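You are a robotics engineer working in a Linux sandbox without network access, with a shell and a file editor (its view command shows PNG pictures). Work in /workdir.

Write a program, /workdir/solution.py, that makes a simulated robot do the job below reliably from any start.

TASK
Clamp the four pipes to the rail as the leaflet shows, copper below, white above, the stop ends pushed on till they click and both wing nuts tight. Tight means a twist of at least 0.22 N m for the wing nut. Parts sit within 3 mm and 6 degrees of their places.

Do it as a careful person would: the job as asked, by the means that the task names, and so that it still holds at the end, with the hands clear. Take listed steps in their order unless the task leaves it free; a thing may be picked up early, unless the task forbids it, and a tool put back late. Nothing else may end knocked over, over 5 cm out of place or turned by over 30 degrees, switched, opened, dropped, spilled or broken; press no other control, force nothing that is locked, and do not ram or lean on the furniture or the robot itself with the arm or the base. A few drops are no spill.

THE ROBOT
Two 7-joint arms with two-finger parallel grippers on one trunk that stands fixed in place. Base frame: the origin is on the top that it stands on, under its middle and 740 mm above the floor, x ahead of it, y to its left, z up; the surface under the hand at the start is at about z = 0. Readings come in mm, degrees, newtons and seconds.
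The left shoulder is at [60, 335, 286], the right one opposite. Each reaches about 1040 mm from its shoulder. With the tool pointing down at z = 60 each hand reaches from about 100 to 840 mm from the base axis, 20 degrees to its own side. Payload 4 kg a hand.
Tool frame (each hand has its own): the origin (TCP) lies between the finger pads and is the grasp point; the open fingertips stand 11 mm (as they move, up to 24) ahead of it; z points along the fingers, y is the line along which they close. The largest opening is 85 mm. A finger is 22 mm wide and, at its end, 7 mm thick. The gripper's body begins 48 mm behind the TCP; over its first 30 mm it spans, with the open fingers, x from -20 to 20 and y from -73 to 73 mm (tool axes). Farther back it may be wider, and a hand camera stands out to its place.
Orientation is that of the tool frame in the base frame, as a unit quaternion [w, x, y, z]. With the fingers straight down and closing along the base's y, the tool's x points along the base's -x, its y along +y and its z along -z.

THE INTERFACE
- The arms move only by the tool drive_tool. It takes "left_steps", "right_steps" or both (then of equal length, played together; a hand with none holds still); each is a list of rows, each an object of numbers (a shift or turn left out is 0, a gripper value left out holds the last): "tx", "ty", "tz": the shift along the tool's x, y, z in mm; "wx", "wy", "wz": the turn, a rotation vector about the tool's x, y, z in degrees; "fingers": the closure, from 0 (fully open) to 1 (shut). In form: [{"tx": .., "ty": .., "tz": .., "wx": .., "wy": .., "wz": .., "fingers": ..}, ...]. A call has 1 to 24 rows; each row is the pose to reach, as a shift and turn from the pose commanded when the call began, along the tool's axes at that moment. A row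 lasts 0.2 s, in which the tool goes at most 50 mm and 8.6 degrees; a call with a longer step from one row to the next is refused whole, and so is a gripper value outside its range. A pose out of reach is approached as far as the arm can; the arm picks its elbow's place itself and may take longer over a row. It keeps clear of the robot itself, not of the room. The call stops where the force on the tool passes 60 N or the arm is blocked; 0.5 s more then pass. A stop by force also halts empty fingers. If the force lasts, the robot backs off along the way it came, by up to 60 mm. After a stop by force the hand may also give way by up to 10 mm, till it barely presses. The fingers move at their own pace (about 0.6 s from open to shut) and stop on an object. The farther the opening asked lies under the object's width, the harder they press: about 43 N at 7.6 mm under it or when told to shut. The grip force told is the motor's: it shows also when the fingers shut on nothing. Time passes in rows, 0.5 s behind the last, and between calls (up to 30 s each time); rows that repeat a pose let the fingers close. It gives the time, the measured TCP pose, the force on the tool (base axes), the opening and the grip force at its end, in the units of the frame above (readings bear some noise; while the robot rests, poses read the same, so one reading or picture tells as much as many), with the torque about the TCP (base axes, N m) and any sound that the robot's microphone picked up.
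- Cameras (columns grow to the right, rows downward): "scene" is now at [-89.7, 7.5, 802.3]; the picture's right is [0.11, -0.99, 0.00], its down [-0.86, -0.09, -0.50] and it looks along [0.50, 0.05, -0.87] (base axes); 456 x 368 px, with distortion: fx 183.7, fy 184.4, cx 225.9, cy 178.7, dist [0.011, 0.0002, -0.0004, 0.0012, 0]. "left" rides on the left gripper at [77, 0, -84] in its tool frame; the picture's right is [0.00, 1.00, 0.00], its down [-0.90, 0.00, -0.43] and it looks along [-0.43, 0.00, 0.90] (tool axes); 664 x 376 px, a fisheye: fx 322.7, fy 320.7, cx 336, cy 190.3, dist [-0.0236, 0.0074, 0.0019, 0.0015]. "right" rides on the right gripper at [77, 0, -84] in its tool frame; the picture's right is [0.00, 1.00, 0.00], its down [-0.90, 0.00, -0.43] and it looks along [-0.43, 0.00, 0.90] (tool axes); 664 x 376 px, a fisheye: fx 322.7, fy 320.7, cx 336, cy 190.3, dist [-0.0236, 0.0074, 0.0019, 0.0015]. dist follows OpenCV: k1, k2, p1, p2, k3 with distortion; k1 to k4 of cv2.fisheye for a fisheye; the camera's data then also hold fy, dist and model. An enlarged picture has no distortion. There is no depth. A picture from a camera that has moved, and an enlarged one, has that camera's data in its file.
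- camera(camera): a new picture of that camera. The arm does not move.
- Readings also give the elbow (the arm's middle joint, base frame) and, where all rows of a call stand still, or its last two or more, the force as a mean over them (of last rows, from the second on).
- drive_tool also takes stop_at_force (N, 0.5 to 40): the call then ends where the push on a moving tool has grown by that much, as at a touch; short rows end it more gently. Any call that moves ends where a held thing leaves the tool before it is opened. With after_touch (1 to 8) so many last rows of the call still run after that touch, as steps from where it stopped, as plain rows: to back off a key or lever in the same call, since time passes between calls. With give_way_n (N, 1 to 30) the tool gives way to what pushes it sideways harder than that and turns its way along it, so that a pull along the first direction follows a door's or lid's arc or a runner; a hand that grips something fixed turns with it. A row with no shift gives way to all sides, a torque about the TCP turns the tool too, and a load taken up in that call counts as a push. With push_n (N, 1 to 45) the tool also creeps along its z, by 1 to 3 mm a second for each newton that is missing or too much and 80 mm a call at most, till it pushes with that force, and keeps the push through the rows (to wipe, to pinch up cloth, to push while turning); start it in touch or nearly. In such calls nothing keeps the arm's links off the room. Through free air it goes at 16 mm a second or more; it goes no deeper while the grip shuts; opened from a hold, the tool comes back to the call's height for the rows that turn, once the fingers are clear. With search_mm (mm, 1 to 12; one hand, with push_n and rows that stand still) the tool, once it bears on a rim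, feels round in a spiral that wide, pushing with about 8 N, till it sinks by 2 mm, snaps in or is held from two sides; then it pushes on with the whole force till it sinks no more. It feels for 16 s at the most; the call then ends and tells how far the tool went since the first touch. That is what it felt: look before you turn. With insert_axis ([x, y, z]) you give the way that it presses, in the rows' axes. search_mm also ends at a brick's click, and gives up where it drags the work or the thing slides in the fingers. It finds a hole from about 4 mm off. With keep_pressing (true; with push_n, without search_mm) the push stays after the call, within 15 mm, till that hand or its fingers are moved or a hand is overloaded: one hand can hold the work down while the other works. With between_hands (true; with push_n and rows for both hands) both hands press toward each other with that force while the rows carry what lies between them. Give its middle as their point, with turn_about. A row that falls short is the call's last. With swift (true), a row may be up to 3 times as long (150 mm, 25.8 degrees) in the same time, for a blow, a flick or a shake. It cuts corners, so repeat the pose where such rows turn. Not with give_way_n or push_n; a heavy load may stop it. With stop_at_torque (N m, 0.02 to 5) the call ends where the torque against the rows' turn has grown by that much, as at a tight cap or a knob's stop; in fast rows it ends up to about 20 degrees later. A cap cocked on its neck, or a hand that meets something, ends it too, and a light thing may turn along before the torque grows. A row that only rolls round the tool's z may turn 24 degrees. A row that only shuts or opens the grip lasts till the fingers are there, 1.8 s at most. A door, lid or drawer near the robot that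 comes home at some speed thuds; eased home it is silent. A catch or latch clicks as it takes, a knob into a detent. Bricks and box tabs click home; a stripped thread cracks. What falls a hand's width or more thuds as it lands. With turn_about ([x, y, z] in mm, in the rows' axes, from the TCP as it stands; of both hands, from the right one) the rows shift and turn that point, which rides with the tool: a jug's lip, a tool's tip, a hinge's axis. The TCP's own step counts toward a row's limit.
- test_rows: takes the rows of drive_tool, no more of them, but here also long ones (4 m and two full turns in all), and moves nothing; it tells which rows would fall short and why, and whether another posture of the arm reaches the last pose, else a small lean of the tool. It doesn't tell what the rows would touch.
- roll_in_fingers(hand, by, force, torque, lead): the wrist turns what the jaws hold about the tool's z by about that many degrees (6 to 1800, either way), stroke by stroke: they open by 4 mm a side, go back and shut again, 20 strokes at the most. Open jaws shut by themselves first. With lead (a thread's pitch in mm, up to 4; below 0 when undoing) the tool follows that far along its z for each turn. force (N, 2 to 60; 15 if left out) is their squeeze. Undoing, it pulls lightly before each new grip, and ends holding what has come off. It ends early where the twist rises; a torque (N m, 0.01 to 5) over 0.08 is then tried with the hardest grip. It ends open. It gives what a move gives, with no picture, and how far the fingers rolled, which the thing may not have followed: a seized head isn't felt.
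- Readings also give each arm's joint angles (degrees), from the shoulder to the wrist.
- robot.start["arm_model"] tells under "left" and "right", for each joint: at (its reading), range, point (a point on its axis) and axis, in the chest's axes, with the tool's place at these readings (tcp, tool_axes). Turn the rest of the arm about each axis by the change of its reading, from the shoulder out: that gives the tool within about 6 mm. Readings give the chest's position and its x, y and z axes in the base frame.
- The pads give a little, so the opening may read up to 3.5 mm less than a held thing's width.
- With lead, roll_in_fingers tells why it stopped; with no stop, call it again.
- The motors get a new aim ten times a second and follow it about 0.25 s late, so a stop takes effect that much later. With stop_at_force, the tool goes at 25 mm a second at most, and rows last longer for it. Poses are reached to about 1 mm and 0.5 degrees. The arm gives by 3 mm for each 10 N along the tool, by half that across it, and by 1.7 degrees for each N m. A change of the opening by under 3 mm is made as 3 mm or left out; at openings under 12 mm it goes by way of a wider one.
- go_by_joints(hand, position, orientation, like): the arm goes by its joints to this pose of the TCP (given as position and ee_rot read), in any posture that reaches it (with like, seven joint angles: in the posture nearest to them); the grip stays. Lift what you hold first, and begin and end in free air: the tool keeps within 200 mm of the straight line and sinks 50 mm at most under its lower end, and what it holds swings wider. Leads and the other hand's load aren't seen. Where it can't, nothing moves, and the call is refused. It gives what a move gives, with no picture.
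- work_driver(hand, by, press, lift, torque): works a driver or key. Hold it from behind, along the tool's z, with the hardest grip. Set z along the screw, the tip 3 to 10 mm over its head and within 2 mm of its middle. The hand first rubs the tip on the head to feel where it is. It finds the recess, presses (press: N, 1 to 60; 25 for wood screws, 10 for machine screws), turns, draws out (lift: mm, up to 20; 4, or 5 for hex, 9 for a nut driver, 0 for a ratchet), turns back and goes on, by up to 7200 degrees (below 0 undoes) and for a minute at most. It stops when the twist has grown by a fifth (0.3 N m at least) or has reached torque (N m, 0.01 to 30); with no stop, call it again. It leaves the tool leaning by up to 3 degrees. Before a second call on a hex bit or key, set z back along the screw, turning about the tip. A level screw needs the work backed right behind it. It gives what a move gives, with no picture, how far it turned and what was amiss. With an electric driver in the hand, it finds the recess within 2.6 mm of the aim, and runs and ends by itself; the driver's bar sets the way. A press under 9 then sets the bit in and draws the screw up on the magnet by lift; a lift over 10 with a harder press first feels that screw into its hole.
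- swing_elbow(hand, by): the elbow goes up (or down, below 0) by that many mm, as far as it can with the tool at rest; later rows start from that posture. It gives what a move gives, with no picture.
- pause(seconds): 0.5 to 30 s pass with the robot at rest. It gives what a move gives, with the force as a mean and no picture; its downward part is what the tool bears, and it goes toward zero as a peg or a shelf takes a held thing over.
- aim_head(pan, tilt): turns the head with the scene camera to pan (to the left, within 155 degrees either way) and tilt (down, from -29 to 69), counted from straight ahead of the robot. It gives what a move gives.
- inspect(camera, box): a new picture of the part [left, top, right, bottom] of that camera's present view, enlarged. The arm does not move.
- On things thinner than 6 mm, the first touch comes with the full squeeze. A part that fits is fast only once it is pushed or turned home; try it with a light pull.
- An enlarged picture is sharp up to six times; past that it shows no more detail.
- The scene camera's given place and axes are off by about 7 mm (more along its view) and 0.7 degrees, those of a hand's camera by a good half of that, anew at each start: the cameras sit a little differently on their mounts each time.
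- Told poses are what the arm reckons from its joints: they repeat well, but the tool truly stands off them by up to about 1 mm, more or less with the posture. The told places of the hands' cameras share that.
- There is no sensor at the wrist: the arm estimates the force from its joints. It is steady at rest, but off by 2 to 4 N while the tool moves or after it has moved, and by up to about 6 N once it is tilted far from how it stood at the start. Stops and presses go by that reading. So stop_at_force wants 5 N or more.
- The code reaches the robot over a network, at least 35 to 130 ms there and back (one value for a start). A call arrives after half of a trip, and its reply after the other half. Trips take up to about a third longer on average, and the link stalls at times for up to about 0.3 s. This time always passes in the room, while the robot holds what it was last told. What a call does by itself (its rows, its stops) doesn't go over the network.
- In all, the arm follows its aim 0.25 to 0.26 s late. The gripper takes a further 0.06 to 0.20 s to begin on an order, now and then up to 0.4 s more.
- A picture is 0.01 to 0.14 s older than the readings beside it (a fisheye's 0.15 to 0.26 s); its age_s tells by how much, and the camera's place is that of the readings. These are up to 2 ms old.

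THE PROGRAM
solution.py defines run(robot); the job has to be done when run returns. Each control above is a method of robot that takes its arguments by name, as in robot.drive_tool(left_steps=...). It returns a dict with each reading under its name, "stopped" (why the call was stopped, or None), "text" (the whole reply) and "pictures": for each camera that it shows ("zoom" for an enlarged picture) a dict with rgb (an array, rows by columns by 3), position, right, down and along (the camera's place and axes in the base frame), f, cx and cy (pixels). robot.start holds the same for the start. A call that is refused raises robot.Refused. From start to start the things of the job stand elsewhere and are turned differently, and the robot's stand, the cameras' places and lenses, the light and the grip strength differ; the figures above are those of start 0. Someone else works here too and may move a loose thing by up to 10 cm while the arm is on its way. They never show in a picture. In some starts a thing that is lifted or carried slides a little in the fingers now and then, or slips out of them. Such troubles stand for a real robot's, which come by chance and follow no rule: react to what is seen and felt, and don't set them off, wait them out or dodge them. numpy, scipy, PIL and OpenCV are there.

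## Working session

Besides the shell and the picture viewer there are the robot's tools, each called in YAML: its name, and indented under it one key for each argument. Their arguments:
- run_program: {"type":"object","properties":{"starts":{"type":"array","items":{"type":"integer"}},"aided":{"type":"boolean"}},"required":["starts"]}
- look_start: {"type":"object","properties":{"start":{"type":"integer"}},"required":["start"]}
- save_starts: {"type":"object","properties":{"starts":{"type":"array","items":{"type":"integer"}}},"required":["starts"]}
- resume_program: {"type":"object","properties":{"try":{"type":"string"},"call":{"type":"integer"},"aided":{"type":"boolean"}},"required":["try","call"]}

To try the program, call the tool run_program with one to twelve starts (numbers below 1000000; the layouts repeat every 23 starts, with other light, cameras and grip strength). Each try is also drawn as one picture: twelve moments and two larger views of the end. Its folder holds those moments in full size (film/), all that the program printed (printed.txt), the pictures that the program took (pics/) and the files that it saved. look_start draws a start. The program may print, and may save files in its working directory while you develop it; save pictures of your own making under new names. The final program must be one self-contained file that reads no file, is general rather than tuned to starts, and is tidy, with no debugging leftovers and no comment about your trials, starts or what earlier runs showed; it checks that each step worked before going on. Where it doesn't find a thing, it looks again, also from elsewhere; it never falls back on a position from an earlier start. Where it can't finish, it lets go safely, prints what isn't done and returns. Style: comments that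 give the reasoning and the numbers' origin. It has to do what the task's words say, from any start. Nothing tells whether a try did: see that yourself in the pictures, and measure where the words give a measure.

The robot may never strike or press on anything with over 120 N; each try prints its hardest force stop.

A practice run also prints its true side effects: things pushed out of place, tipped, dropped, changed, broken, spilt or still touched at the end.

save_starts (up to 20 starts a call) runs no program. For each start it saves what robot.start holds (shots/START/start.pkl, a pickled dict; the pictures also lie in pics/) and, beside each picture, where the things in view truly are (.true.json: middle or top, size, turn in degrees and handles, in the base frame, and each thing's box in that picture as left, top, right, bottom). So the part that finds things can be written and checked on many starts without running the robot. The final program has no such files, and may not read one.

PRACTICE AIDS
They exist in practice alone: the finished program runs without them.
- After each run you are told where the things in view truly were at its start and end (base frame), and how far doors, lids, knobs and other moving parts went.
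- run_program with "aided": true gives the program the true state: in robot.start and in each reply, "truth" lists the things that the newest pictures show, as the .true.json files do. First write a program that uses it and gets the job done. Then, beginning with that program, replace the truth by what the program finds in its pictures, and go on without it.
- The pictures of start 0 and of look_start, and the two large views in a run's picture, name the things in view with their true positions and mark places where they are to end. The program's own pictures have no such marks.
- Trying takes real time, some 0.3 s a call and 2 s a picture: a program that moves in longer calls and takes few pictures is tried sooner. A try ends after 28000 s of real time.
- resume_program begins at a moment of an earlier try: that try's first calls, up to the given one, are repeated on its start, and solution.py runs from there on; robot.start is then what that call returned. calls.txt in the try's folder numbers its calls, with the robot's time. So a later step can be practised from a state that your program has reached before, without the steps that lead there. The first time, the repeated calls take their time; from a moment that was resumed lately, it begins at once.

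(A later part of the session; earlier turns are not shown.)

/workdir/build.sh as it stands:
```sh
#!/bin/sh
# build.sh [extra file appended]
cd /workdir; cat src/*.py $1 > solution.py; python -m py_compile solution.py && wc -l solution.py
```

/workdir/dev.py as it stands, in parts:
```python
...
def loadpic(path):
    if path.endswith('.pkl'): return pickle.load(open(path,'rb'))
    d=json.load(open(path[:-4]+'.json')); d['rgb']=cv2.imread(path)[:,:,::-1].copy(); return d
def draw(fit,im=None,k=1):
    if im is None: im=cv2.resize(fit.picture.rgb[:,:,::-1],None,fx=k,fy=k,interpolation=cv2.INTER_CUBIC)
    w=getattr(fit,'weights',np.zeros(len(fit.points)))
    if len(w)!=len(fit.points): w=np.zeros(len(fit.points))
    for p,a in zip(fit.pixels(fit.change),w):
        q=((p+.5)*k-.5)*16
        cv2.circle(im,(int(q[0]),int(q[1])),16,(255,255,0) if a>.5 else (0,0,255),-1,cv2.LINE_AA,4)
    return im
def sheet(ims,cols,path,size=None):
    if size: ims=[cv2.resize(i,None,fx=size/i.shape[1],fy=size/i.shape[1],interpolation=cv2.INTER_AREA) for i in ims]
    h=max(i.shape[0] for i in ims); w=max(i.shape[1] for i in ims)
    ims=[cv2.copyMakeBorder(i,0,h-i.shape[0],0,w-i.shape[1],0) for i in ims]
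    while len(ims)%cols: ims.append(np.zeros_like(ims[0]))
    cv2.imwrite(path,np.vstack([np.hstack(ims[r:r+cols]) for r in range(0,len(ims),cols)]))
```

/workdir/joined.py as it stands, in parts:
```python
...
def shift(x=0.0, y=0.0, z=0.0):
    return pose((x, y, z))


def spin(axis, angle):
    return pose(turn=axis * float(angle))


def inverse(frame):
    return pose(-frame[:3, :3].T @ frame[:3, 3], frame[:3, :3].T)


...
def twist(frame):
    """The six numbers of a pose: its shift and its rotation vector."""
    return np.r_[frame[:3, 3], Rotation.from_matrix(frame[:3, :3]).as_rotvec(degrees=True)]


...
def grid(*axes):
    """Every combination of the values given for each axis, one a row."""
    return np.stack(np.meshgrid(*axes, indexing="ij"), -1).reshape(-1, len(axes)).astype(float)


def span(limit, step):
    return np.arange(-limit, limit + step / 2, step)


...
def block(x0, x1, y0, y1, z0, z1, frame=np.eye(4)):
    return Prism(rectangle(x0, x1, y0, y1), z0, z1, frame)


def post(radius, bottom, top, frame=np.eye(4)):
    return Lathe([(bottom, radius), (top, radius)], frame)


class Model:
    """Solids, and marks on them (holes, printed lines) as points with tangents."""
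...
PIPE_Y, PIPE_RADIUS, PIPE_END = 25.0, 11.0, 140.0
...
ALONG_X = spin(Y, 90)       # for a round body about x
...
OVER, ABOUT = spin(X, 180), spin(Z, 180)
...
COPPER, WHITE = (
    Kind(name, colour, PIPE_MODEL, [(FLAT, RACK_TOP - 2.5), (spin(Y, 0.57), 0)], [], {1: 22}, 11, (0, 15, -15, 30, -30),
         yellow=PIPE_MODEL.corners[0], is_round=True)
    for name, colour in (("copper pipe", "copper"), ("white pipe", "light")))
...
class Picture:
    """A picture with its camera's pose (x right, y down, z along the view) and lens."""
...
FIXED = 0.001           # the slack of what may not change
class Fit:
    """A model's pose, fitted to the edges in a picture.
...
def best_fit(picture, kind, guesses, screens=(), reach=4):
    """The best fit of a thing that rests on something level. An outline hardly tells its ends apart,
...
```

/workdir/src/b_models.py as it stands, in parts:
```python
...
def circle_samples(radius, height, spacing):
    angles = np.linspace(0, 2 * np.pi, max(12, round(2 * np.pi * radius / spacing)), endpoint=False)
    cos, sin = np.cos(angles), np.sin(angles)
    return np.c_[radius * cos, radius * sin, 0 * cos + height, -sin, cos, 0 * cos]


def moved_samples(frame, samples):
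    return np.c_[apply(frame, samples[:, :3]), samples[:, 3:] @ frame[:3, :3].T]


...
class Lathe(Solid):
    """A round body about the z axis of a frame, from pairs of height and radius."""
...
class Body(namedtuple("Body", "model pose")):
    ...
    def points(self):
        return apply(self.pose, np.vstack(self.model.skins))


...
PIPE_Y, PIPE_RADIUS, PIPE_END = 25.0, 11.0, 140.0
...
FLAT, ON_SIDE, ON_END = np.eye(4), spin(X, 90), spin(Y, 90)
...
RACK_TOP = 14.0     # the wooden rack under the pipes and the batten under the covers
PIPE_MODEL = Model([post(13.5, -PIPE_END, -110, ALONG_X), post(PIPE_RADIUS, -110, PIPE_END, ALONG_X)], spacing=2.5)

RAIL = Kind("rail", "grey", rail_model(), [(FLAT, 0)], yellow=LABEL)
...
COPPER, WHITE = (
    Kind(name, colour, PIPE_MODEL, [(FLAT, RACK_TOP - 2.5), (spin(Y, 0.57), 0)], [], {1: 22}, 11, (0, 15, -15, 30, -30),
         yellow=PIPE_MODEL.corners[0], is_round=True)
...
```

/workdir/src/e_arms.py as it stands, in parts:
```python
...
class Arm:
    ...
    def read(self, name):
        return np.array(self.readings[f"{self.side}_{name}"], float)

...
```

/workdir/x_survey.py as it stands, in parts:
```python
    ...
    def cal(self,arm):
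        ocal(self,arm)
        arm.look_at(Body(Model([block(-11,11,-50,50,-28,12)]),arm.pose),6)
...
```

```bash
cd /workdir && ls runs/022_start0 runs/022_start0/pics | head -80; cat runs/022_start0/printed.txt | tail -60
```

```text
runs/022_start0:
calls.txt
film
film.png
fit_0057.jpg
fit_0066.jpg
fit_0074.jpg
fit_0077.jpg
fit_0087.jpg
fit_0095.jpg
fit_0098.jpg
fit_0101.jpg
pics
printed.txt
solution.py
state_00.pkl
state_01.pkl
state_02.pkl

runs/022_start0/pics:
000_left.json
000_left.png
000_right.json
000_right.png
000_scene.json
000_scene.png
007_right.json
007_right.png
010_right.json
010_right.png
014_right.json
014_right.png
021_left.json
021_left.png
025_left.json
025_left.png
028_left.json
028_left.png
032_zoom.json
032_zoom.png
035_zoom.json
035_zoom.png
039_zoom.json
039_zoom.png
043_zoom.json
043_zoom.png
054_zoom.json
054_zoom.png
057_zoom.json
057_zoom.png
061_zoom.json
061_zoom.png
064_zoom.json
064_zoom.png
070_zoom.json
070_zoom.png
080_zoom.json
080_zoom.png
090_zoom.json
090_zoom.png
094_zoom.json
094_zoom.png
106_zoom.json
106_zoom.png
115_zoom.json
115_zoom.png
118_zoom.json
118_zoom.png
122_zoom.json
122_zoom.png
[53 86s] cal [-0.13  2.86  0.71  0.19  0.14  0.12] [417.07 -78.01  -0.25   0.     0.   134.98]
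[53 86s] cal [-1.23 -3.65  8.05  0.27 -0.57 -0.04] [416.57 -76.97  -0.05   0.     0.   134.95]
[53 86s]   copper pipe [ 649. -239.   25.] 0.93
[53 86s]   copper pipe [ 592. -219.   25.] 0.93
[53 86s]   white pipe [ 706. -258.   25.] 0.92
[53 86s]   black clamp [ 279. -191.   22.] 0.87
[53 86s]   stop end [ 326. -115.   14.] 0.8
[53 86s]   stop end [ 379. -195.   14.] 0.82
[53 86s]   wing nut [532. -48.   9.] 0.81
[53 86s]   wing nut [456. 177.   9.] 0.8
[53 86s]   stop end [542.  88.  14.] 0.81
[53 86s]   stop end [437.  79.  14.] 0.76
[53 86s]   green clamp half [232.  76.  10.] 0.82
[53 86s]   cover [317. 222.  16.] 0.84
[53 86s]   cover [292. 285.  16.] 0.92
[53 86s]   black clamp [216. -48.  22.] 0.66
[53 86s]   green clamp half [130.   2.  10.] 0.74
[53 86s]   white pipe [ 763. -279.   25.] 0.67
[53 86s]   green clamp half [107.  99.  10.] 1.0
[53 86s]   green clamp half [205. 333.  10.] 0.82
SAVED 0 call 53 cpu 25
[57 110s] examine green clamp half 0.94 [-0.62 -0.59 -0.   -0.    0.    0.62]
[57 110s] pick right green clamp half 2.75 [253.71 101.54  30.93] [-130.58    0.  ] 50 True
[61 118s]   short -0.03 [1.  0.8 1.1]
[66 123s] in hand green clamp half 0.78 [-1.47 -0.7   1.04  0.   -0.44 -0.  ] 30
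[68 127s]   entry [0. 0.] -0.12 [ 1.  -0.7  0.2]
[69 132s]   seat -1.03 [ 1.5 -1.1  3.9]
[74 137s] review green clamp half 0.83 [ 0.09 -0.12 -0.37  0.09] 0.78 [-0.35 -0.57 -0.9   0.38  0.34  0.67]
SAVED 1 call 74 cpu 29
[77 142s] examine green clamp half 0.99 [ 2.37  0.57  0.    0.    0.   -0.38]
[77 142s] pick right green clamp half 2.75 [220.78 306.23  30.93] [-238.23    0.  ] 50 True
[82 154s]   short 0.08 [ 2.   0.2 -0.5]
[87 161s] in hand green clamp half 0.79 [ 1.74 -1.49  1.14 -0.   -0.46  0.  ] 30
[89 165s]   entry [0. 0.] 0.52 [ 0.2 -0.6  0.3]
[90 170s]   seat -0.7 [ 0.9 -0.6  0. ]
[95 175s] review green clamp half 0.83 [-0.23  0.23 -0.31  0.09] 0.74 [ 0.13 -0.59  0.09  0.12  0.65  0.26]
SAVED 2 call 95 cpu 32
[98 179s] examine copper pipe 0.82 [ -4.99  -1.34 -12.59   0.     0.57  -0.1 ]
[101 182s] examine copper pipe 0.82 [ -4.73  -1.25 -12.59   0.     0.57  -0.07]
Traceback (most recent call last):
  File "solution.py", line 1728, in run
    try: job.fit(kind,goal)
         ~~~~~~~^^^^^^^^^^^
  File "solution.py", line 1650, in fit
    plan = self.fetch(kind, goal, [pusher] if kind is STOP_END else self.arms)
  File "solution.py", line 1384, in fetch
    raise Setback(f"no {kind.name} is in sight and within reach")
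<run_path>.Setback: no copper pipe is in sight and within reach
SETBACK no copper pipe is in sight and within reach
```

View /workdir/start0/pics/000_scene.png

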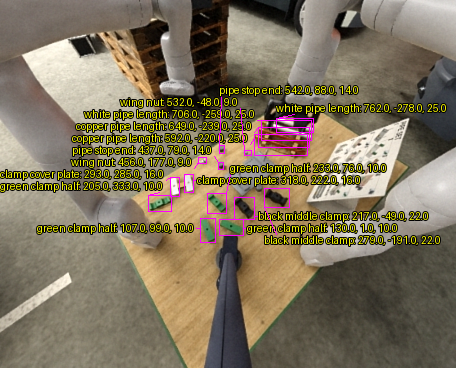

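View /workdir/runs/022_start0/fit_0098.jpg

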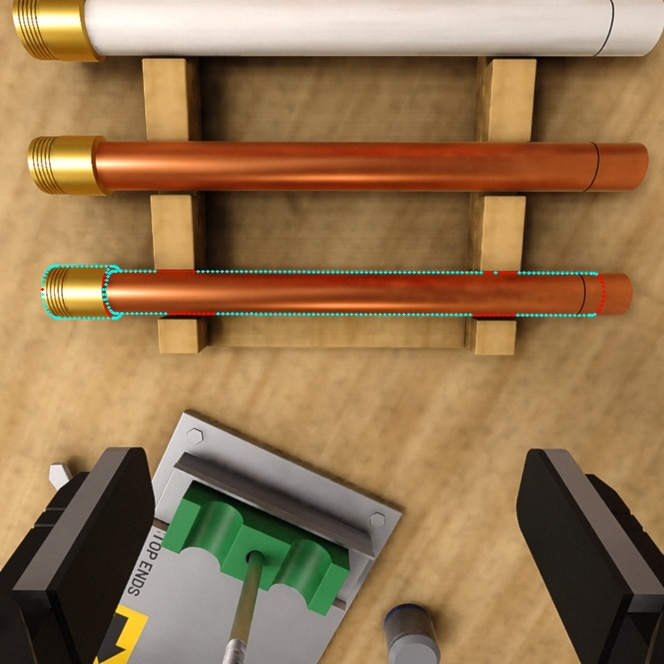

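```bash
cd /workdir && cat x_survey.py; ls runs/023_start*; cat runs/022_start0/pics/118_zoom.json
```

```text
def run(robot):
    import pickle, time
    np.set_printoptions(precision=2,suppress=True,linewidth=150)
    job=Job(robot); shots=[]
    od=Arm.develop
    def develop(arm,d):
        shots.append((arm.side,d,arm.pose,arm.mount)); return od(arm,d)
    Arm.develop=develop
    global calibrate
    oc=calibrate
    def calibrate(f,r):
        c,r=oc(f,r); print('cal',[round(float(x.support),2) for x in f],twist(c),twist(r)[[0,1,2,5]]); return c,r
    Table.note=lambda self,view:None
    Job.search=lambda *a:None
    ocal=Job.calibrate
    def cal(self,arm):
        ocal(self,arm)
        arm.look_at(Body(Model([block(-11,11,-50,50,-28,12)]),arm.pose),6)
    Job.calibrate=cal
    try: job.survey()
    finally: pickle.dump((shots,{a.side:(a.correction,a.rail) for a in job.arms}),open('cal.pkl','wb'))
runs/023_start0:
cal.pkl
calls.txt
film
film.png
pics
printed.txt
solution.py

runs/023_start1:
cal.pkl
calls.txt
film
film.png
pics
printed.txt
solution.py

runs/023_start2:
cal.pkl
calls.txt
film
film.png
pics
printed.txt
solution.py

runs/023_start4:
cal.pkl
calls.txt
film
film.png
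pics
printed.txt
solution.py

runs/023_start5:
cal.pkl
calls.txt
film
film.png
pics
printed.txt
solution.py
{"position": [611.5, -222.6, 275.4], "right": [-0.3191, -0.9477, 0.0052], "down": [-0.9309, 0.3146, 0.1856], "along": [-0.1775, 0.0544, -0.9826], "f": 485.6, "cx": 325.0, "cy": 337.8, "age_s": 0.243}
```

```bash
cd /workdir && cat > t.py <<'E'
exec(open('dev.py').read())
st=pickle.load(open('runs/022_start0/state_02.pkl','rb'))
d=loadpic('runs/022_start0/pics/118_zoom.png')
corr=st['arms'][1][0]
pic=Picture(d,corr)
ims=[]
for n,p,t,g in st['loose']:
    if n=='copper pipe':
        print(twist(p),t,[twist(x) for x in g])
        for guess in [p]+g:
            f=best_fit(pic,COPPER,[guess],[],5)
            print('  ',twist(f.pose),f.support,f.merit,len(f.points))
            ims.append(draw(f,k=2)[100:800])
sheet(ims[:2]+ims[-2:],1,'o.png',1000)
E
python t.py
```

```text
[ 648.53 -239.05   25.      0.      0.   -108.89] 0.9260563 [array([ 648.17, -239.21,   25.  ,   -0.  ,   -0.  , -109.19]), array([ 649.6 , -240.41,   12.41,    0.54,    0.39, -107.89])]
   [ 648.37 -238.88   25.      0.      0.   -108.93] 0.5864407 -3.9999952 295
   [ 648.33 -238.86   25.     -0.     -0.   -109.01] 0.5694915 -8.999987 295
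   [ 652.41 -234.09   12.41    0.54    0.39 -108.78] 0.9121622 92.399994 296
[ 591.94 -219.01   25.      0.      0.   -108.85] 0.9255319 [array([ 592.13, -219.87,   25.  ,   -0.  ,   -0.  , -108.55]), array([ 591.49, -220.07,   12.41,    0.54,    0.39, -107.89])]
   [ 591.52 -219.44   25.      0.      0.   -108.9 ] 0.67785233 23.199997 298
   [ 591.5  -219.5    25.     -0.     -0.   -108.89] 0.67114097 21.199995 298
   [ 592.28 -213.85   12.41    0.54    0.39 -108.95] 0.8227196 66.370445 298
```

```bash
cd /workdir && cat > t.py <<'E'
exec(open('dev.py').read())
st=pickle.load(open('runs/022_start0/state_02.pkl','rb'))
d=loadpic('runs/022_start0/pics/118_zoom.png')
corr=st['arms'][1][0]
pic=Picture(d,corr)
ims=[]
for n,p,t,g in st['loose']:
    if n=='copper pipe' and p[0,3]<600:
        f=best_fit(pic,COPPER,[p],[],5)
        im=draw(f,k=4)
        ims=[im[1000:1350,100:1350],im[1000:1350,1350:2600]]
        for r in (10,10.25,10.5,10.75,11):
            m=Model([post(13.5, -PIPE_END, -110, ALONG_X), post(r, -110, PIPE_END, ALONG_X)], spacing=2.5)
            f=Fit(pic,m,p,shift(*p[:3,3]),[4,4,4,FIXED,FIXED,2])
            print(r,twist(f.pose),f.support)
sheet(ims,1,'o.png')
E
python t.py
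```

```text
10 [ 591.76 -219.49   26.56    0.      0.   -108.9 ] 0.77210885
10.25 [ 591.72 -219.4    26.25    0.      0.   -108.89] 0.78911567
10.5 [ 591.66 -219.36   25.74    0.      0.   -108.89] 0.84013605
10.75 [ 591.53 -219.43   24.89   -0.     -0.   -108.91] 0.8310811
11 [ 591.6  -218.38   22.08   -0.     -0.   -108.92] 0.79531544
```

View /workdir/o.png

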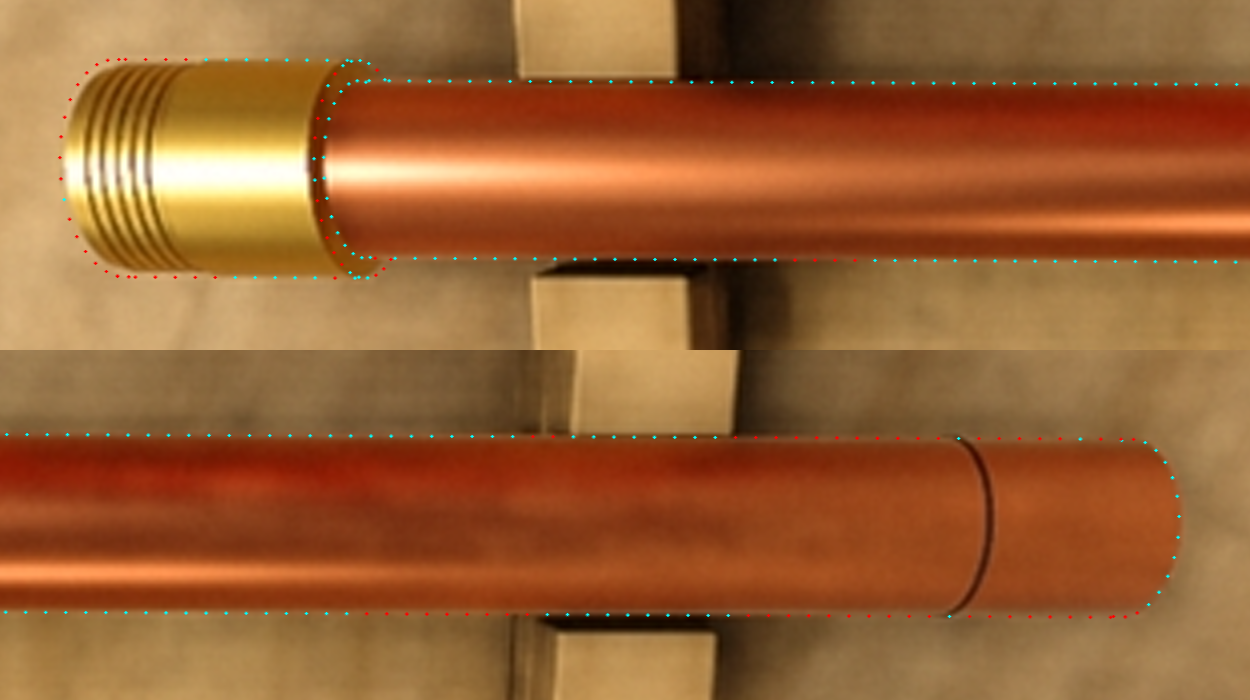

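```bash
cd /workdir && python - <<'E'
import re
p='src/b_models.py'; s=open(p).read()
old='''PIPE_MODEL = Model([post(13.5, -PIPE_END, -110, ALONG_X), post(PIPE_RADIUS, -110, PIPE_END, ALONG_X)], spacing=2.5)
'''
new='''# A pipe's long sides tell little of its height or of where it ends, so its rings get the more points.
PIPE_MODEL = Model([Lathe([(-PIPE_END, 12.6), (-126, 12.6), (-124, 13.3), (-110.5, 13.3)], ALONG_X),
                    post(PIPE_RADIUS - 0.2, -110.5, PIPE_END, ALONG_X)],
                   [moved_samples(ALONG_X, circle_samples(radius, x, 1.0))
                    for x, radius in ((-PIPE_END, 12.6), (-110.5, 13.3), (118, PIPE_RADIUS), (PIPE_END, PIPE_RADIUS))], 5.0)
'''
assert old in s; s=s.replace(old,new)
s=s.replace("[(FLAT, RACK_TOP - 2.5), (spin(Y, 0.57), 0)]","[(FLAT, RACK_TOP - 2.3), (spin(Y, 0.55), 0)]")
open(p,'w').write(s)
E
cat > t.py <<'E'
exec(open('dev.py').read())
st=pickle.load(open('runs/022_start0/state_02.pkl','rb'))
corr=st['arms'][1][0]
ims=[]
for f_ in ('118','122'):
  pic=Picture(loadpic(f'runs/022_start0/pics/{f_}_zoom.png'),corr)
  for n,p,t,g in st['loose']:
    if 'pipe' in n and p[0,3]<720:
        for guess in [p]+g[1:]:
            f=best_fit(pic,COPPER,[guess],[],5)
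            print(n,'  ',twist(f.pose),f.support,f.merit,len(f.points))
        f=Fit(pic,PIPE_MODEL,p,shift(*p[:3,3]),[4,4,4,FIXED,FIXED,2]); print('   free',twist(f.pose),f.support)
        if p[0,3]<600 and not ims:
            im=draw(f,k=4); ims=[im[1000:1350,100:1350],im[1000:1350,1350:2600]]
sheet(ims,1,'o.png')
print(COPPER.rests[0][2,3],COPPER.rests[1][2,3])
E
python t.py
```

```text
copper pipe    [ 648.48 -238.97   25.     -0.     -0.   -108.91] 0.87880594 95.35165 342
copper pipe    [ 652.25 -234.63   12.41    0.54    0.39 -108.79] 0.56170416 -13.135466 343
   free [ 648.45 -238.93   25.24   -0.     -0.   -108.91] 0.8761686
copper pipe    [ 591.57 -219.52   25.     -0.     -0.   -108.89] 0.8876347 99.809235 347
copper pipe    [ 592.08 -214.39   12.41    0.54    0.39 -108.93] 0.56492347 -12.171565 347
   free [ 591.58 -219.51   25.15   -0.     -0.   -108.9 ] 0.8778383
white pipe    [ 705.19 -258.36   25.     -0.     -0.   -108.92] 0.85238093 53.0 210
white pipe    [ 710.81 -255.55   12.41    0.54    0.39 -108.67] 0.58712953 -3.063168 238
   free [ 705.68 -257.9    24.19   -0.     -0.   -108.93] 0.818303
copper pipe    [ 648.51 -238.84   25.     -0.     -0.   -108.9 ] 0.9050295 105.84523 347
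copper pipe    [ 648.76 -234.68   12.41    0.54    0.39 -108.99] 0.53775 -21.600742 347
   free [ 648.53 -238.84   25.44    0.      0.   -108.91] 0.89357316
copper pipe    [ 591.48 -219.32   25.     -0.     -0.   -108.94] 0.885933 98.64688 345
copper pipe    [ 588.74 -213.97   12.41    0.54    0.39 -109.05] 0.587451 -4.3294067 345
   free [ 591.56 -219.35   25.31   -0.     -0.   -108.96] 0.8647362
white pipe    [ 705.33 -258.71   25.     -0.     -0.   -108.9 ] 0.78913975 64.68581 342
white pipe    [ 708.65 -254.76   12.41    0.54    0.39 -109.27] 0.38137546 -74.988205 343
   free [ 705.31 -258.39   25.68   -0.     -0.   -108.89] 0.87971735
25.00000000000003 12.23867966609316
```

View /workdir/o.png

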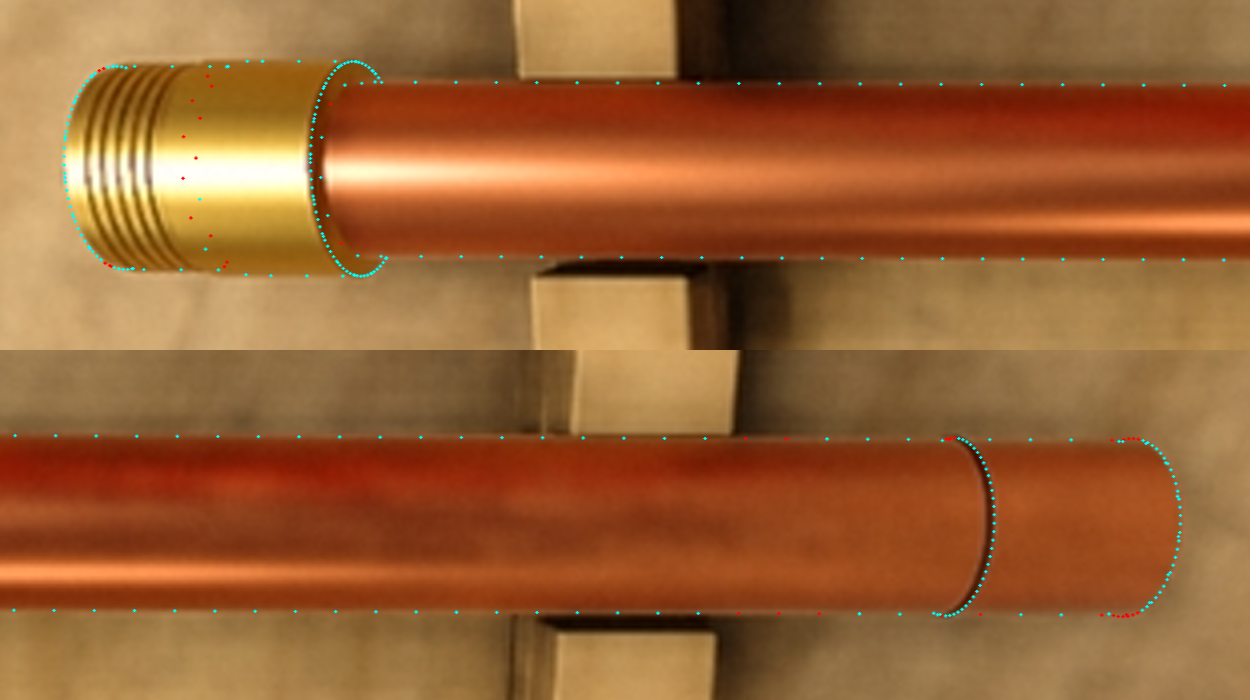

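```bash
cd /workdir && cat > t.py <<'E'
exec(open('dev.py').read())
ims=[]
face=Model([block(-11,11,42.6,49.1,-26.5,11,t) for t in (FLAT,ABOUT)],spacing=1.0)
for st in (0,1,2,4,5):
    shots,res=pickle.load(open(f'runs/023_start{st}/cal.pkl','rb'))
    for side in ('left','right'):
        s=[x for x in shots if x[0]==side][-1]
        _,d,tool,mount=s
        turn=Picture(d).told[:3,:3]@mount[:3,:3].T
        pic=Picture(dict(d,position=tool[:3,3]+turn@mount[:3,3]),res[side][0])
        tool=pic.told@inverse(mount)
        f=Fit(pic,face,tool,tool,[2,2,2,FIXED,FIXED,FIXED],[],grid(span(2,1),span(2,1),span(2,1),[0],[0],[0]))
        print(st,side,f.change[:3],f.support,twist(res[side][0]))
        if len(ims)<2: ims.append(draw(f,k=2))
sheet(ims,1,'o.png')
E
python t.py
```

```text
0 left [ 0.48 -0.02 -0.04] 0.8272931 [0.21 2.71 0.6  0.15 0.1  0.07]
0 right [ 0.41 -0.13  0.16] 0.8217727 [-2.4  -2.79  8.98  0.34 -0.61 -0.04]
1 left [ 0.54 -0.01 -0.21] 0.770782 [-1.72 -1.94 -3.32  0.28 -0.28 -0.01]
1 right [ 0.52 -0.32 -0.12] 0.83240855 [-4.82 -1.97  4.23  0.24  0.27  0.13]
2 left [0.63 0.29 0.72] 0.7490188 [-2.61 -2.78 -0.34  0.59  0.01 -0.59]
2 right [ 0.55 -0.17  0.39] 0.7673614 [-0.65  3.29  1.61  0.12 -0.38  0.38]
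4 left [ 0.33 -0.04  0.05] 0.85865855 [ 0.43  1.76  8.52 -0.4   0.19  0.36]
4 right [-0.21  0.01  1.03] 0.7837821 [ 1.04  4.1  -9.6  -0.15  0.14  0.33]
5 left [ 0.21  0.22 -0.81] 0.7925112 [ 7.58  1.39 -0.33 -0.2   0.02 -0.12]
5 right [ 0.46 -0.12 -0.04] 0.85458803 [-2.53 -4.76  5.45  0.07 -0.2  -0.03]
```

View /workdir/o.png

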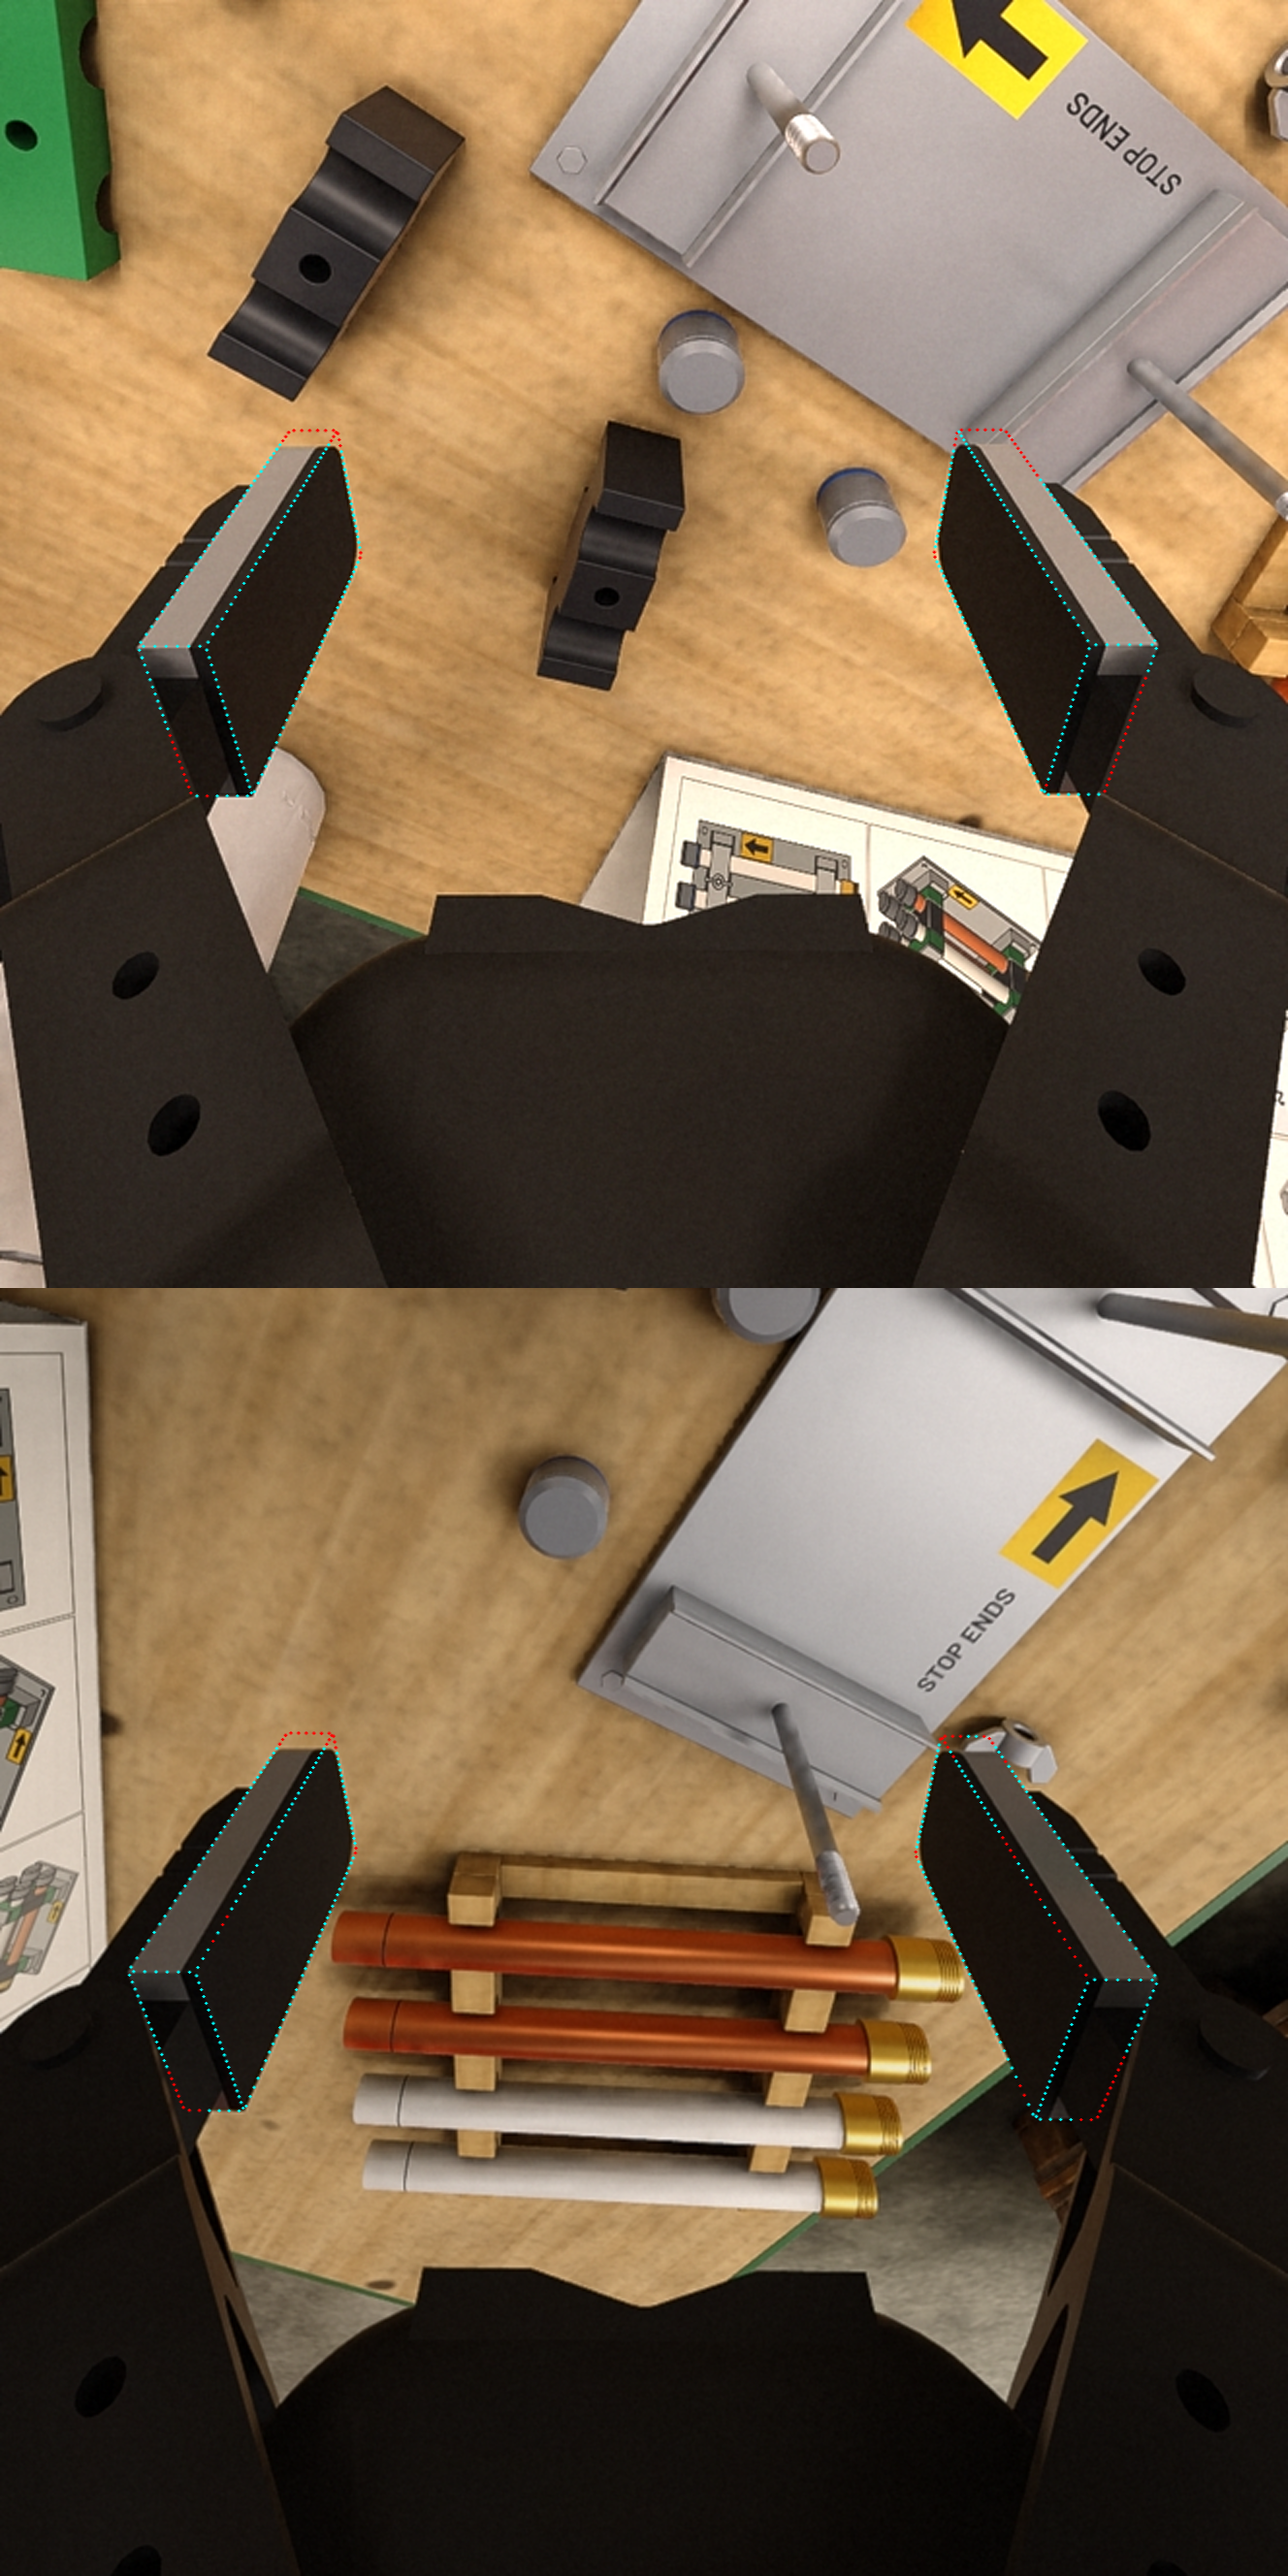

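```bash
cd /workdir && ./build.sh x_log.py
```

```text
1742 solution.py
```

run_program:
  starts: [0]

```text
start 0: the program ran to its end; ended at 281 s after 171 calls; force stops 0; side effects: ps end0 is still touched; picture: runs/024_start0/film.png
truly, at the start (base frame, mm): green clamp half middle [205.0, 333.0, 10.0], turned 32.0 degrees; black middle clamp middle [217.0, -49.0, 22.0], turned 135.0 degrees; green clamp half middle [130.0, 1.0, 10.0], turned 160.0 degrees; clamp cover plate middle [318.0, 222.0, 16.0], turned 112.0 degrees; green clamp half middle [233.0, 76.0, 10.0], turned 139.0 degrees; black middle clamp middle [279.0, -191.0, 22.0], turned 153.0 degrees; green clamp half middle [107.0, 99.0, 10.0], turned 121.0 degrees; clamp cover plate middle [293.0, 285.0, 16.0], turned 112.0 degrees; copper pipe length middle [592.0, -220.0, 25.0], turned 161.0 degrees; copper pipe length middle [649.0, -239.0, 25.0], turned 161.0 degrees; white pipe length middle [706.0, -259.0, 25.0], turned 161.0 degrees; white pipe length middle [762.0, -278.0, 25.0], turned 161.0 degrees; wing nut middle [456.0, 177.0, 9.0], turned 128.0 degrees; wing nut middle [532.0, -48.0, 9.0], turned 58.0 degrees; pipe stop end middle [437.0, 79.0, 14.0], turned -179.0 degrees; pipe stop end middle [542.0, 88.0, 14.0], turned 120.0 degrees
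truly, at the end (base frame, mm): green clamp half middle [358.0, -17.0, 32.0], turned 135.0 degrees; black middle clamp middle [217.0, -49.0, 22.0], turned 135.0 degrees; green clamp half middle [130.0, 1.0, 10.0], turned 160.0 degrees; clamp cover plate middle [318.0, 222.0, 16.0], turned 112.0 degrees; green clamp half middle [477.0, -139.0, 32.0], turned 135.0 degrees; black middle clamp middle [279.0, -191.0, 22.0], turned 153.0 degrees; green clamp half middle [107.0, 99.0, 10.0], turned 121.0 degrees; clamp cover plate middle [293.0, 285.0, 16.0], turned 112.0 degrees; copper pipe length middle [436.0, -61.0, 42.0], turned 44.0 degrees; copper pipe length middle [400.0, -96.0, 42.0], turned 44.0 degrees; white pipe length middle [707.0, -259.0, 25.0], turned 161.0 degrees; white pipe length middle [763.0, -279.0, 25.0], turned 161.0 degrees; wing nut middle [456.0, 177.0, 9.0], turned 128.0 degrees; wing nut middle [532.0, -48.0, 9.0], turned 58.0 degrees; pipe stop end middle [438.0, 79.0, 124.0], turned -180.0 degrees; pipe stop end middle [542.0, 88.0, 14.0], turned 120.0 degrees
nd 6.0 degrees; another postu
   ?? 162 right hand would fall short: row 10, 11, 12, 13, 14, 15, 16, 17 (row 10: joint 5, 7 at its end (1 is at the shoulder); short by 31.0 mm and 9.0 degrees; another posture o
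   ?? 163 right hand would fall short: row 9, 10, 11, 12, 13, 14, 15, 16, 17, 18, 19, 20 (row 9: joint 5, 7 at its end (1 is at the shoulder); short by 28.0 mm and 6.0 degrees; ano
   ?? 164 right hand would fall short: row 8, 9, 10, 11, 14, 15, 16, 17, 18, 19, 20 (row 8: joint 5, 7 at its end (1 is at the shoulder); short by 39.0 mm and 7.0 degrees; another 
[164 269s] set down 6.66 [650. -35.  15.] [-240.  -45.]
   ?? 165 right hand would fall short: row 4, 5, 6, 7, 8, 9 (row 4: joint 5, 7 at its end (1 is at the shoulder); short by 14.0 mm and 13.0 degrees; another posture of the arm reac
   ?? 166 right hand would fall short: row 6, 7, 8, 9, 10, 11, 12, 13 (row 6: joint 5, 7 at its end (1 is at the shoulder); short by 13.0 mm and 13.0 degrees; another posture of th
   ?? 167 right hand would fall short: row 9, 10, 11, 12, 13, 14, 15, 16, 17, 18, 19 (row 9: joint 5, 7 at its end (1 is at the shoulder); short by 16.0 mm and 8.0 degrees; another
   ?? 168 right hand would fall short: row 6, 7, 8, 9, 10, 11, 12, 13, 14, 15, 16, 17, 18, 19, 20 (row 6: joint 5, 7 at its end (1 is at the shoulder); short by 22.0 mm and 5.0 deg
   ?? 169 right hand would fall short: row 6, 7, 8, 9, 10, 11, 12, 13 (row 6: joint 5, 7 at its end (1 is at the shoulder); short by 12.0 mm and 12.0 degrees; another posture of th
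   ?? 170 right hand would fall short: row 7, 8, 9, 10, 11, 12, 13, 14, 15, 16, 17, 18, 19, 20, 21, 22, 23 (row 7: joint 5, 7 at its end (1 is at the shoulder); short by 21.0 mm an
   ?? 171 right hand would fall short: row 7, 8, 9, 10, 11, 12, 13, 14, 15, 16, 17, 18, 19, 20, 21, 22, 23 (row 7: joint 5, 7 at its end (1 is at the shoulder); short by 25.0 mm an
Traceback (most recent call last):
  File "solution.py", line 1739, in run
    try: job.fit(kind,goal)
         ~~~~~~~^^^^^^^^^^^
  File "solution.py", line 1661, in fit
    plan = self.fetch(kind, goal, [pusher] if kind is STOP_END else self.arms)
  File "solution.py", line 1401, in fetch
    self.set_down(arm, plan.last_pitch, goal, fitters)
    ~~~~~~~~~~~~~^^^^^^^^^^^^^^^^^^^^^^^^^^^^^^^^^^^^^
  File "solution.py", line 1468, in set_down
    raise Setback("there is no room to set a part down")
<run_path>.Setback: there is no room to set a part down
SETBACK there is no room to set a part down
```

```bash
cd /workdir; sed -n '/SAVED 2/,$p' runs/024_start0/printed.txt | cut -c1-260 | head -70; grep -n "" runs/024_start0/calls.txt | sed -n 125,140p | cut -c1-250
```

```text
SAVED 2 call 95 cpu 42
[98 190s] examine copper pipe 0.88 [ 1.19  0.88  0.   -0.   -0.    0.19]
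[98 190s] pick right copper pipe 0.97 [ 592.6  -220.6    38.19] [-109.09    0.  ] 42 True
[102 199s]   short 0.31 [1.9 0.4 0.8]
[107 207s] in hand copper pipe 0.98 [ 0.   -0.1  -0.19  0.    0.49  0.  ] 22
[109 211s]   seat 0.71 [ 0.3  1.5 -1.3]
[114 216s] review copper pipe 0.83 [ 0.47  0.03 -0.1  -0.04] 0.88 [-2.61 -0.68 -0.21  0.02 -0.58 -0.29]
SAVED 3 call 114 cpu 45
[117 221s] examine copper pipe 0.91 [-0.1   0.69  0.   -0.   -0.    0.24]
[117 221s] pick right copper pipe 0.98 [ 649.44 -239.4    38.19] [-109.08    0.  ] 42 True
[121 230s]   short 0.61 [0.8 0.3 0.2]
[126 238s] in hand copper pipe 0.92 [ 0.   -0.08  0.09  0.    0.7   0.  ] 22
[128 242s]   seat 0.44 [ 1.6  0.8 -1.6]
[133 247s] review copper pipe 0.86 [ 0.23 -0.44  0.08 -0.05] 0.88 [-0.47  0.23 -0.24  0.    0.01 -0.5 ]
SAVED 4 call 133 cpu 47
[136 253s] examine stop end 0.84 [-0.    3.37  2.87 91.13  0.   -0.  ]
[136 253s] pick right stop end 6.78 [431.51  86.55  26.  ] [-51.74  45.  ] 50 False
[141 266s]   short 0.4 [ 1.4  0.2 -0.1]
[143 269s] set down 6.27 [650. -35.  15.] [-210.  -45.]
   ?? 144 right hand would fall short: row 4, 5, 6, 7, 8 (row 4: joint 5, 7 at its end (1 is at the shoulder); short by 7.0 mm and 7.0 degrees; another posture of the arm reaches t
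   ?? 145 right hand would fall short: row 6, 7, 8, 9, 10, 11, 12 (row 6: joint 5, 7 at its end (1 is at the shoulder); short by 8.0 mm and 7.0 degrees; another posture of the arm 
   ?? 146 right hand would fall short: row 10, 11, 12, 13, 14, 15, 16, 17, 18, 19 (row 10: joint 5, 7 at its end (1 is at the shoulder); short by 4.0 mm and 1.0 degrees; another po
   ?? 147 right hand would fall short: row 7, 8, 9, 10, 11, 12, 13, 14, 15, 16, 17, 18, 19, 20 (row 7: joint 5, 7 at its end (1 is at the shoulder); short by 37.0 mm and 8.0 degree
   ?? 148 right hand would fall short: row 6, 7, 8, 9, 10, 11, 12 (row 6: joint 5, 7 at its end (1 is at the shoulder); short by 7.0 mm and 6.0 degrees; another posture of the arm 
   ?? 149 right hand would fall short: row 10, 11, 12, 13, 14, 15, 16, 17, 18, 19 (row 10: joint 5, 7 at its end (1 is at the shoulder); short by 4.0 mm and 1.0 degrees; another po
   ?? 150 right hand would fall short: row 8, 9, 10, 11, 12, 13, 14, 15, 16, 17, 18, 19, 20, 21, 22, 23 (row 8: joint 5, 7 at its end (1 is at the shoulder); short by 37.0 mm and 8
[150 269s] set down 6.46 [650. -35.  15.] [-180.  -45.]
   ?? 151 right hand would fall short: row 5, 6, 7 (row 5: joint 5, 7 at its end (1 is at the shoulder); short by 33.0 mm and 23.0 degrees; another posture of the arm reaches the l
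   ?? 152 right hand would fall short: row 7, 8, 9, 10, 11 (row 7: joint 5, 7 at its end (1 is at the shoulder); short by 33.0 mm and 23.0 degrees; another posture of the arm reach
   ?? 153 right hand would fall short: row 7, 8, 9, 10, 11 (row 7: joint 5, 7 at its end (1 is at the shoulder); short by 33.0 mm and 23.0 degrees; another posture of the arm reach
   ?? 154 right hand would fall short: row 13, 14, 15, 16, 17, 18, 19 (row 13: joint 5, 7 at its end (1 is at the shoulder); short by 40.0 mm and 11.0 degrees; another posture of t
   ?? 155 right hand would fall short: row 8, 9, 10, 11, 12, 13, 14, 15, 16, 17, 18, 19, 20 (row 8: joint 5, 7 at its end (1 is at the shoulder); short by 39.0 mm and 8.0 degrees; 
   ?? 156 right hand would fall short: row 13, 14, 15, 16, 17, 18, 19 (row 13: joint 5, 7 at its end (1 is at the shoulder); short by 43.0 mm and 11.0 degrees; another posture of t
   ?? 157 right hand would fall short: row 9, 10, 11, 12, 13, 14, 15, 16, 17, 18, 19, 20, 21, 22, 23 (row 9: joint 5, 7 at its end (1 is at the shoulder); short by 39.0 mm and 8.0 
[157 269s] set down 6.57 [300. 105.  15.] [-180.  -45.]
   ?? 158 right hand would fall short: row 4, 5, 6, 7 (row 4: joint 5, 7 at its end (1 is at the shoulder); short by 24.0 mm and 25.0 degrees; another posture of the arm reaches th
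   ?? 159 right hand would fall short: row 6, 7, 8, 9, 10, 11 (row 6: joint 5, 7 at its end (1 is at the shoulder); short by 23.0 mm and 25.0 degrees; another posture of the arm re
   ?? 160 right hand would fall short: row 6, 7, 8, 9, 10, 11 (row 6: joint 5, 7 at its end (1 is at the shoulder); short by 23.0 mm and 25.0 degrees; another posture of the arm re
   ?? 161 right hand would fall short: row 7, 8, 9, 10, 11, 12, 13, 14, 15, 16 (row 7: joint 5, 7 at its end (1 is at the shoulder); short by 28.0 mm and 6.0 degrees; another postu
   ?? 162 right hand would fall short: row 10, 11, 12, 13, 14, 15, 16, 17 (row 10: joint 5, 7 at its end (1 is at the shoulder); short by 31.0 mm and 9.0 degrees; another posture o
   ?? 163 right hand would fall short: row 9, 10, 11, 12, 13, 14, 15, 16, 17, 18, 19, 20 (row 9: joint 5, 7 at its end (1 is at the shoulder); short by 28.0 mm and 6.0 degrees; ano
   ?? 164 right hand would fall short: row 8, 9, 10, 11, 14, 15, 16, 17, 18, 19, 20 (row 8: joint 5, 7 at its end (1 is at the shoulder); short by 39.0 mm and 7.0 degrees; another 
[164 269s] set down 6.66 [650. -35.  15.] [-240.  -45.]
   ?? 165 right hand would fall short: row 4, 5, 6, 7, 8, 9 (row 4: joint 5, 7 at its end (1 is at the shoulder); short by 14.0 mm and 13.0 degrees; another posture of the arm reac
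   ?? 166 right hand would fall short: row 6, 7, 8, 9, 10, 11, 12, 13 (row 6: joint 5, 7 at its end (1 is at the shoulder); short by 13.0 mm and 13.0 degrees; another posture of th
   ?? 167 right hand would fall short: row 9, 10, 11, 12, 13, 14, 15, 16, 17, 18, 19 (row 9: joint 5, 7 at its end (1 is at the shoulder); short by 16.0 mm and 8.0 degrees; another
   ?? 168 right hand would fall short: row 6, 7, 8, 9, 10, 11, 12, 13, 14, 15, 16, 17, 18, 19, 20 (row 6: joint 5, 7 at its end (1 is at the shoulder); short by 22.0 mm and 5.0 deg
   ?? 169 right hand would fall short: row 6, 7, 8, 9, 10, 11, 12, 13 (row 6: joint 5, 7 at its end (1 is at the shoulder); short by 12.0 mm and 12.0 degrees; another posture of th
   ?? 170 right hand would fall short: row 7, 8, 9, 10, 11, 12, 13, 14, 15, 16, 17, 18, 19, 20, 21, 22, 23 (row 7: joint 5, 7 at its end (1 is at the shoulder); short by 21.0 mm an
   ?? 171 right hand would fall short: row 7, 8, 9, 10, 11, 12, 13, 14, 15, 16, 17, 18, 19, 20, 21, 22, 23 (row 7: joint 5, 7 at its end (1 is at the shoulder); short by 25.0 mm an
Traceback (most recent call last):
  File "solution.py", line 1739, in run
    try: job.fit(kind,goal)
         ~~~~~~~^^^^^^^^^^^
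  File "solution.py", line 1661, in fit
    plan = self.fetch(kind, goal, [pusher] if kind is STOP_END else self.arms)
  File "solution.py", line 1401, in fetch
    self.set_down(arm, plan.last_pitch, goal, fitters)
    ~~~~~~~~~~~~~^^^^^^^^^^^^^^^^^^^^^^^^^^^^^^^^^^^^^
  File "solution.py", line 1468, in set_down
    raise Setback("there is no room to set a part down")
<run_path>.Setback: there is no room to set a part down
SETBACK there is no room to set a part down
125:125 237.6 s drive_tool
126:126 237.7 s inspect
127:127 238.9 s drive_tool
128:128 241.7 s drive_tool
129:129 242.6 s drive_tool
130:130 244.0 s drive_tool
131:131 244.2 s test_rows
132:132 247.3 s drive_tool
133:133 247.4 s inspect
134:134 248.8 s test_rows
135:135 252.6 s drive_tool
136:136 252.6 s inspect
137:137 253.7 s test_rows
138:138 258.6 s drive_tool
139:139 261.4 s drive_tool
140:140 262.5 s drive_tool
```

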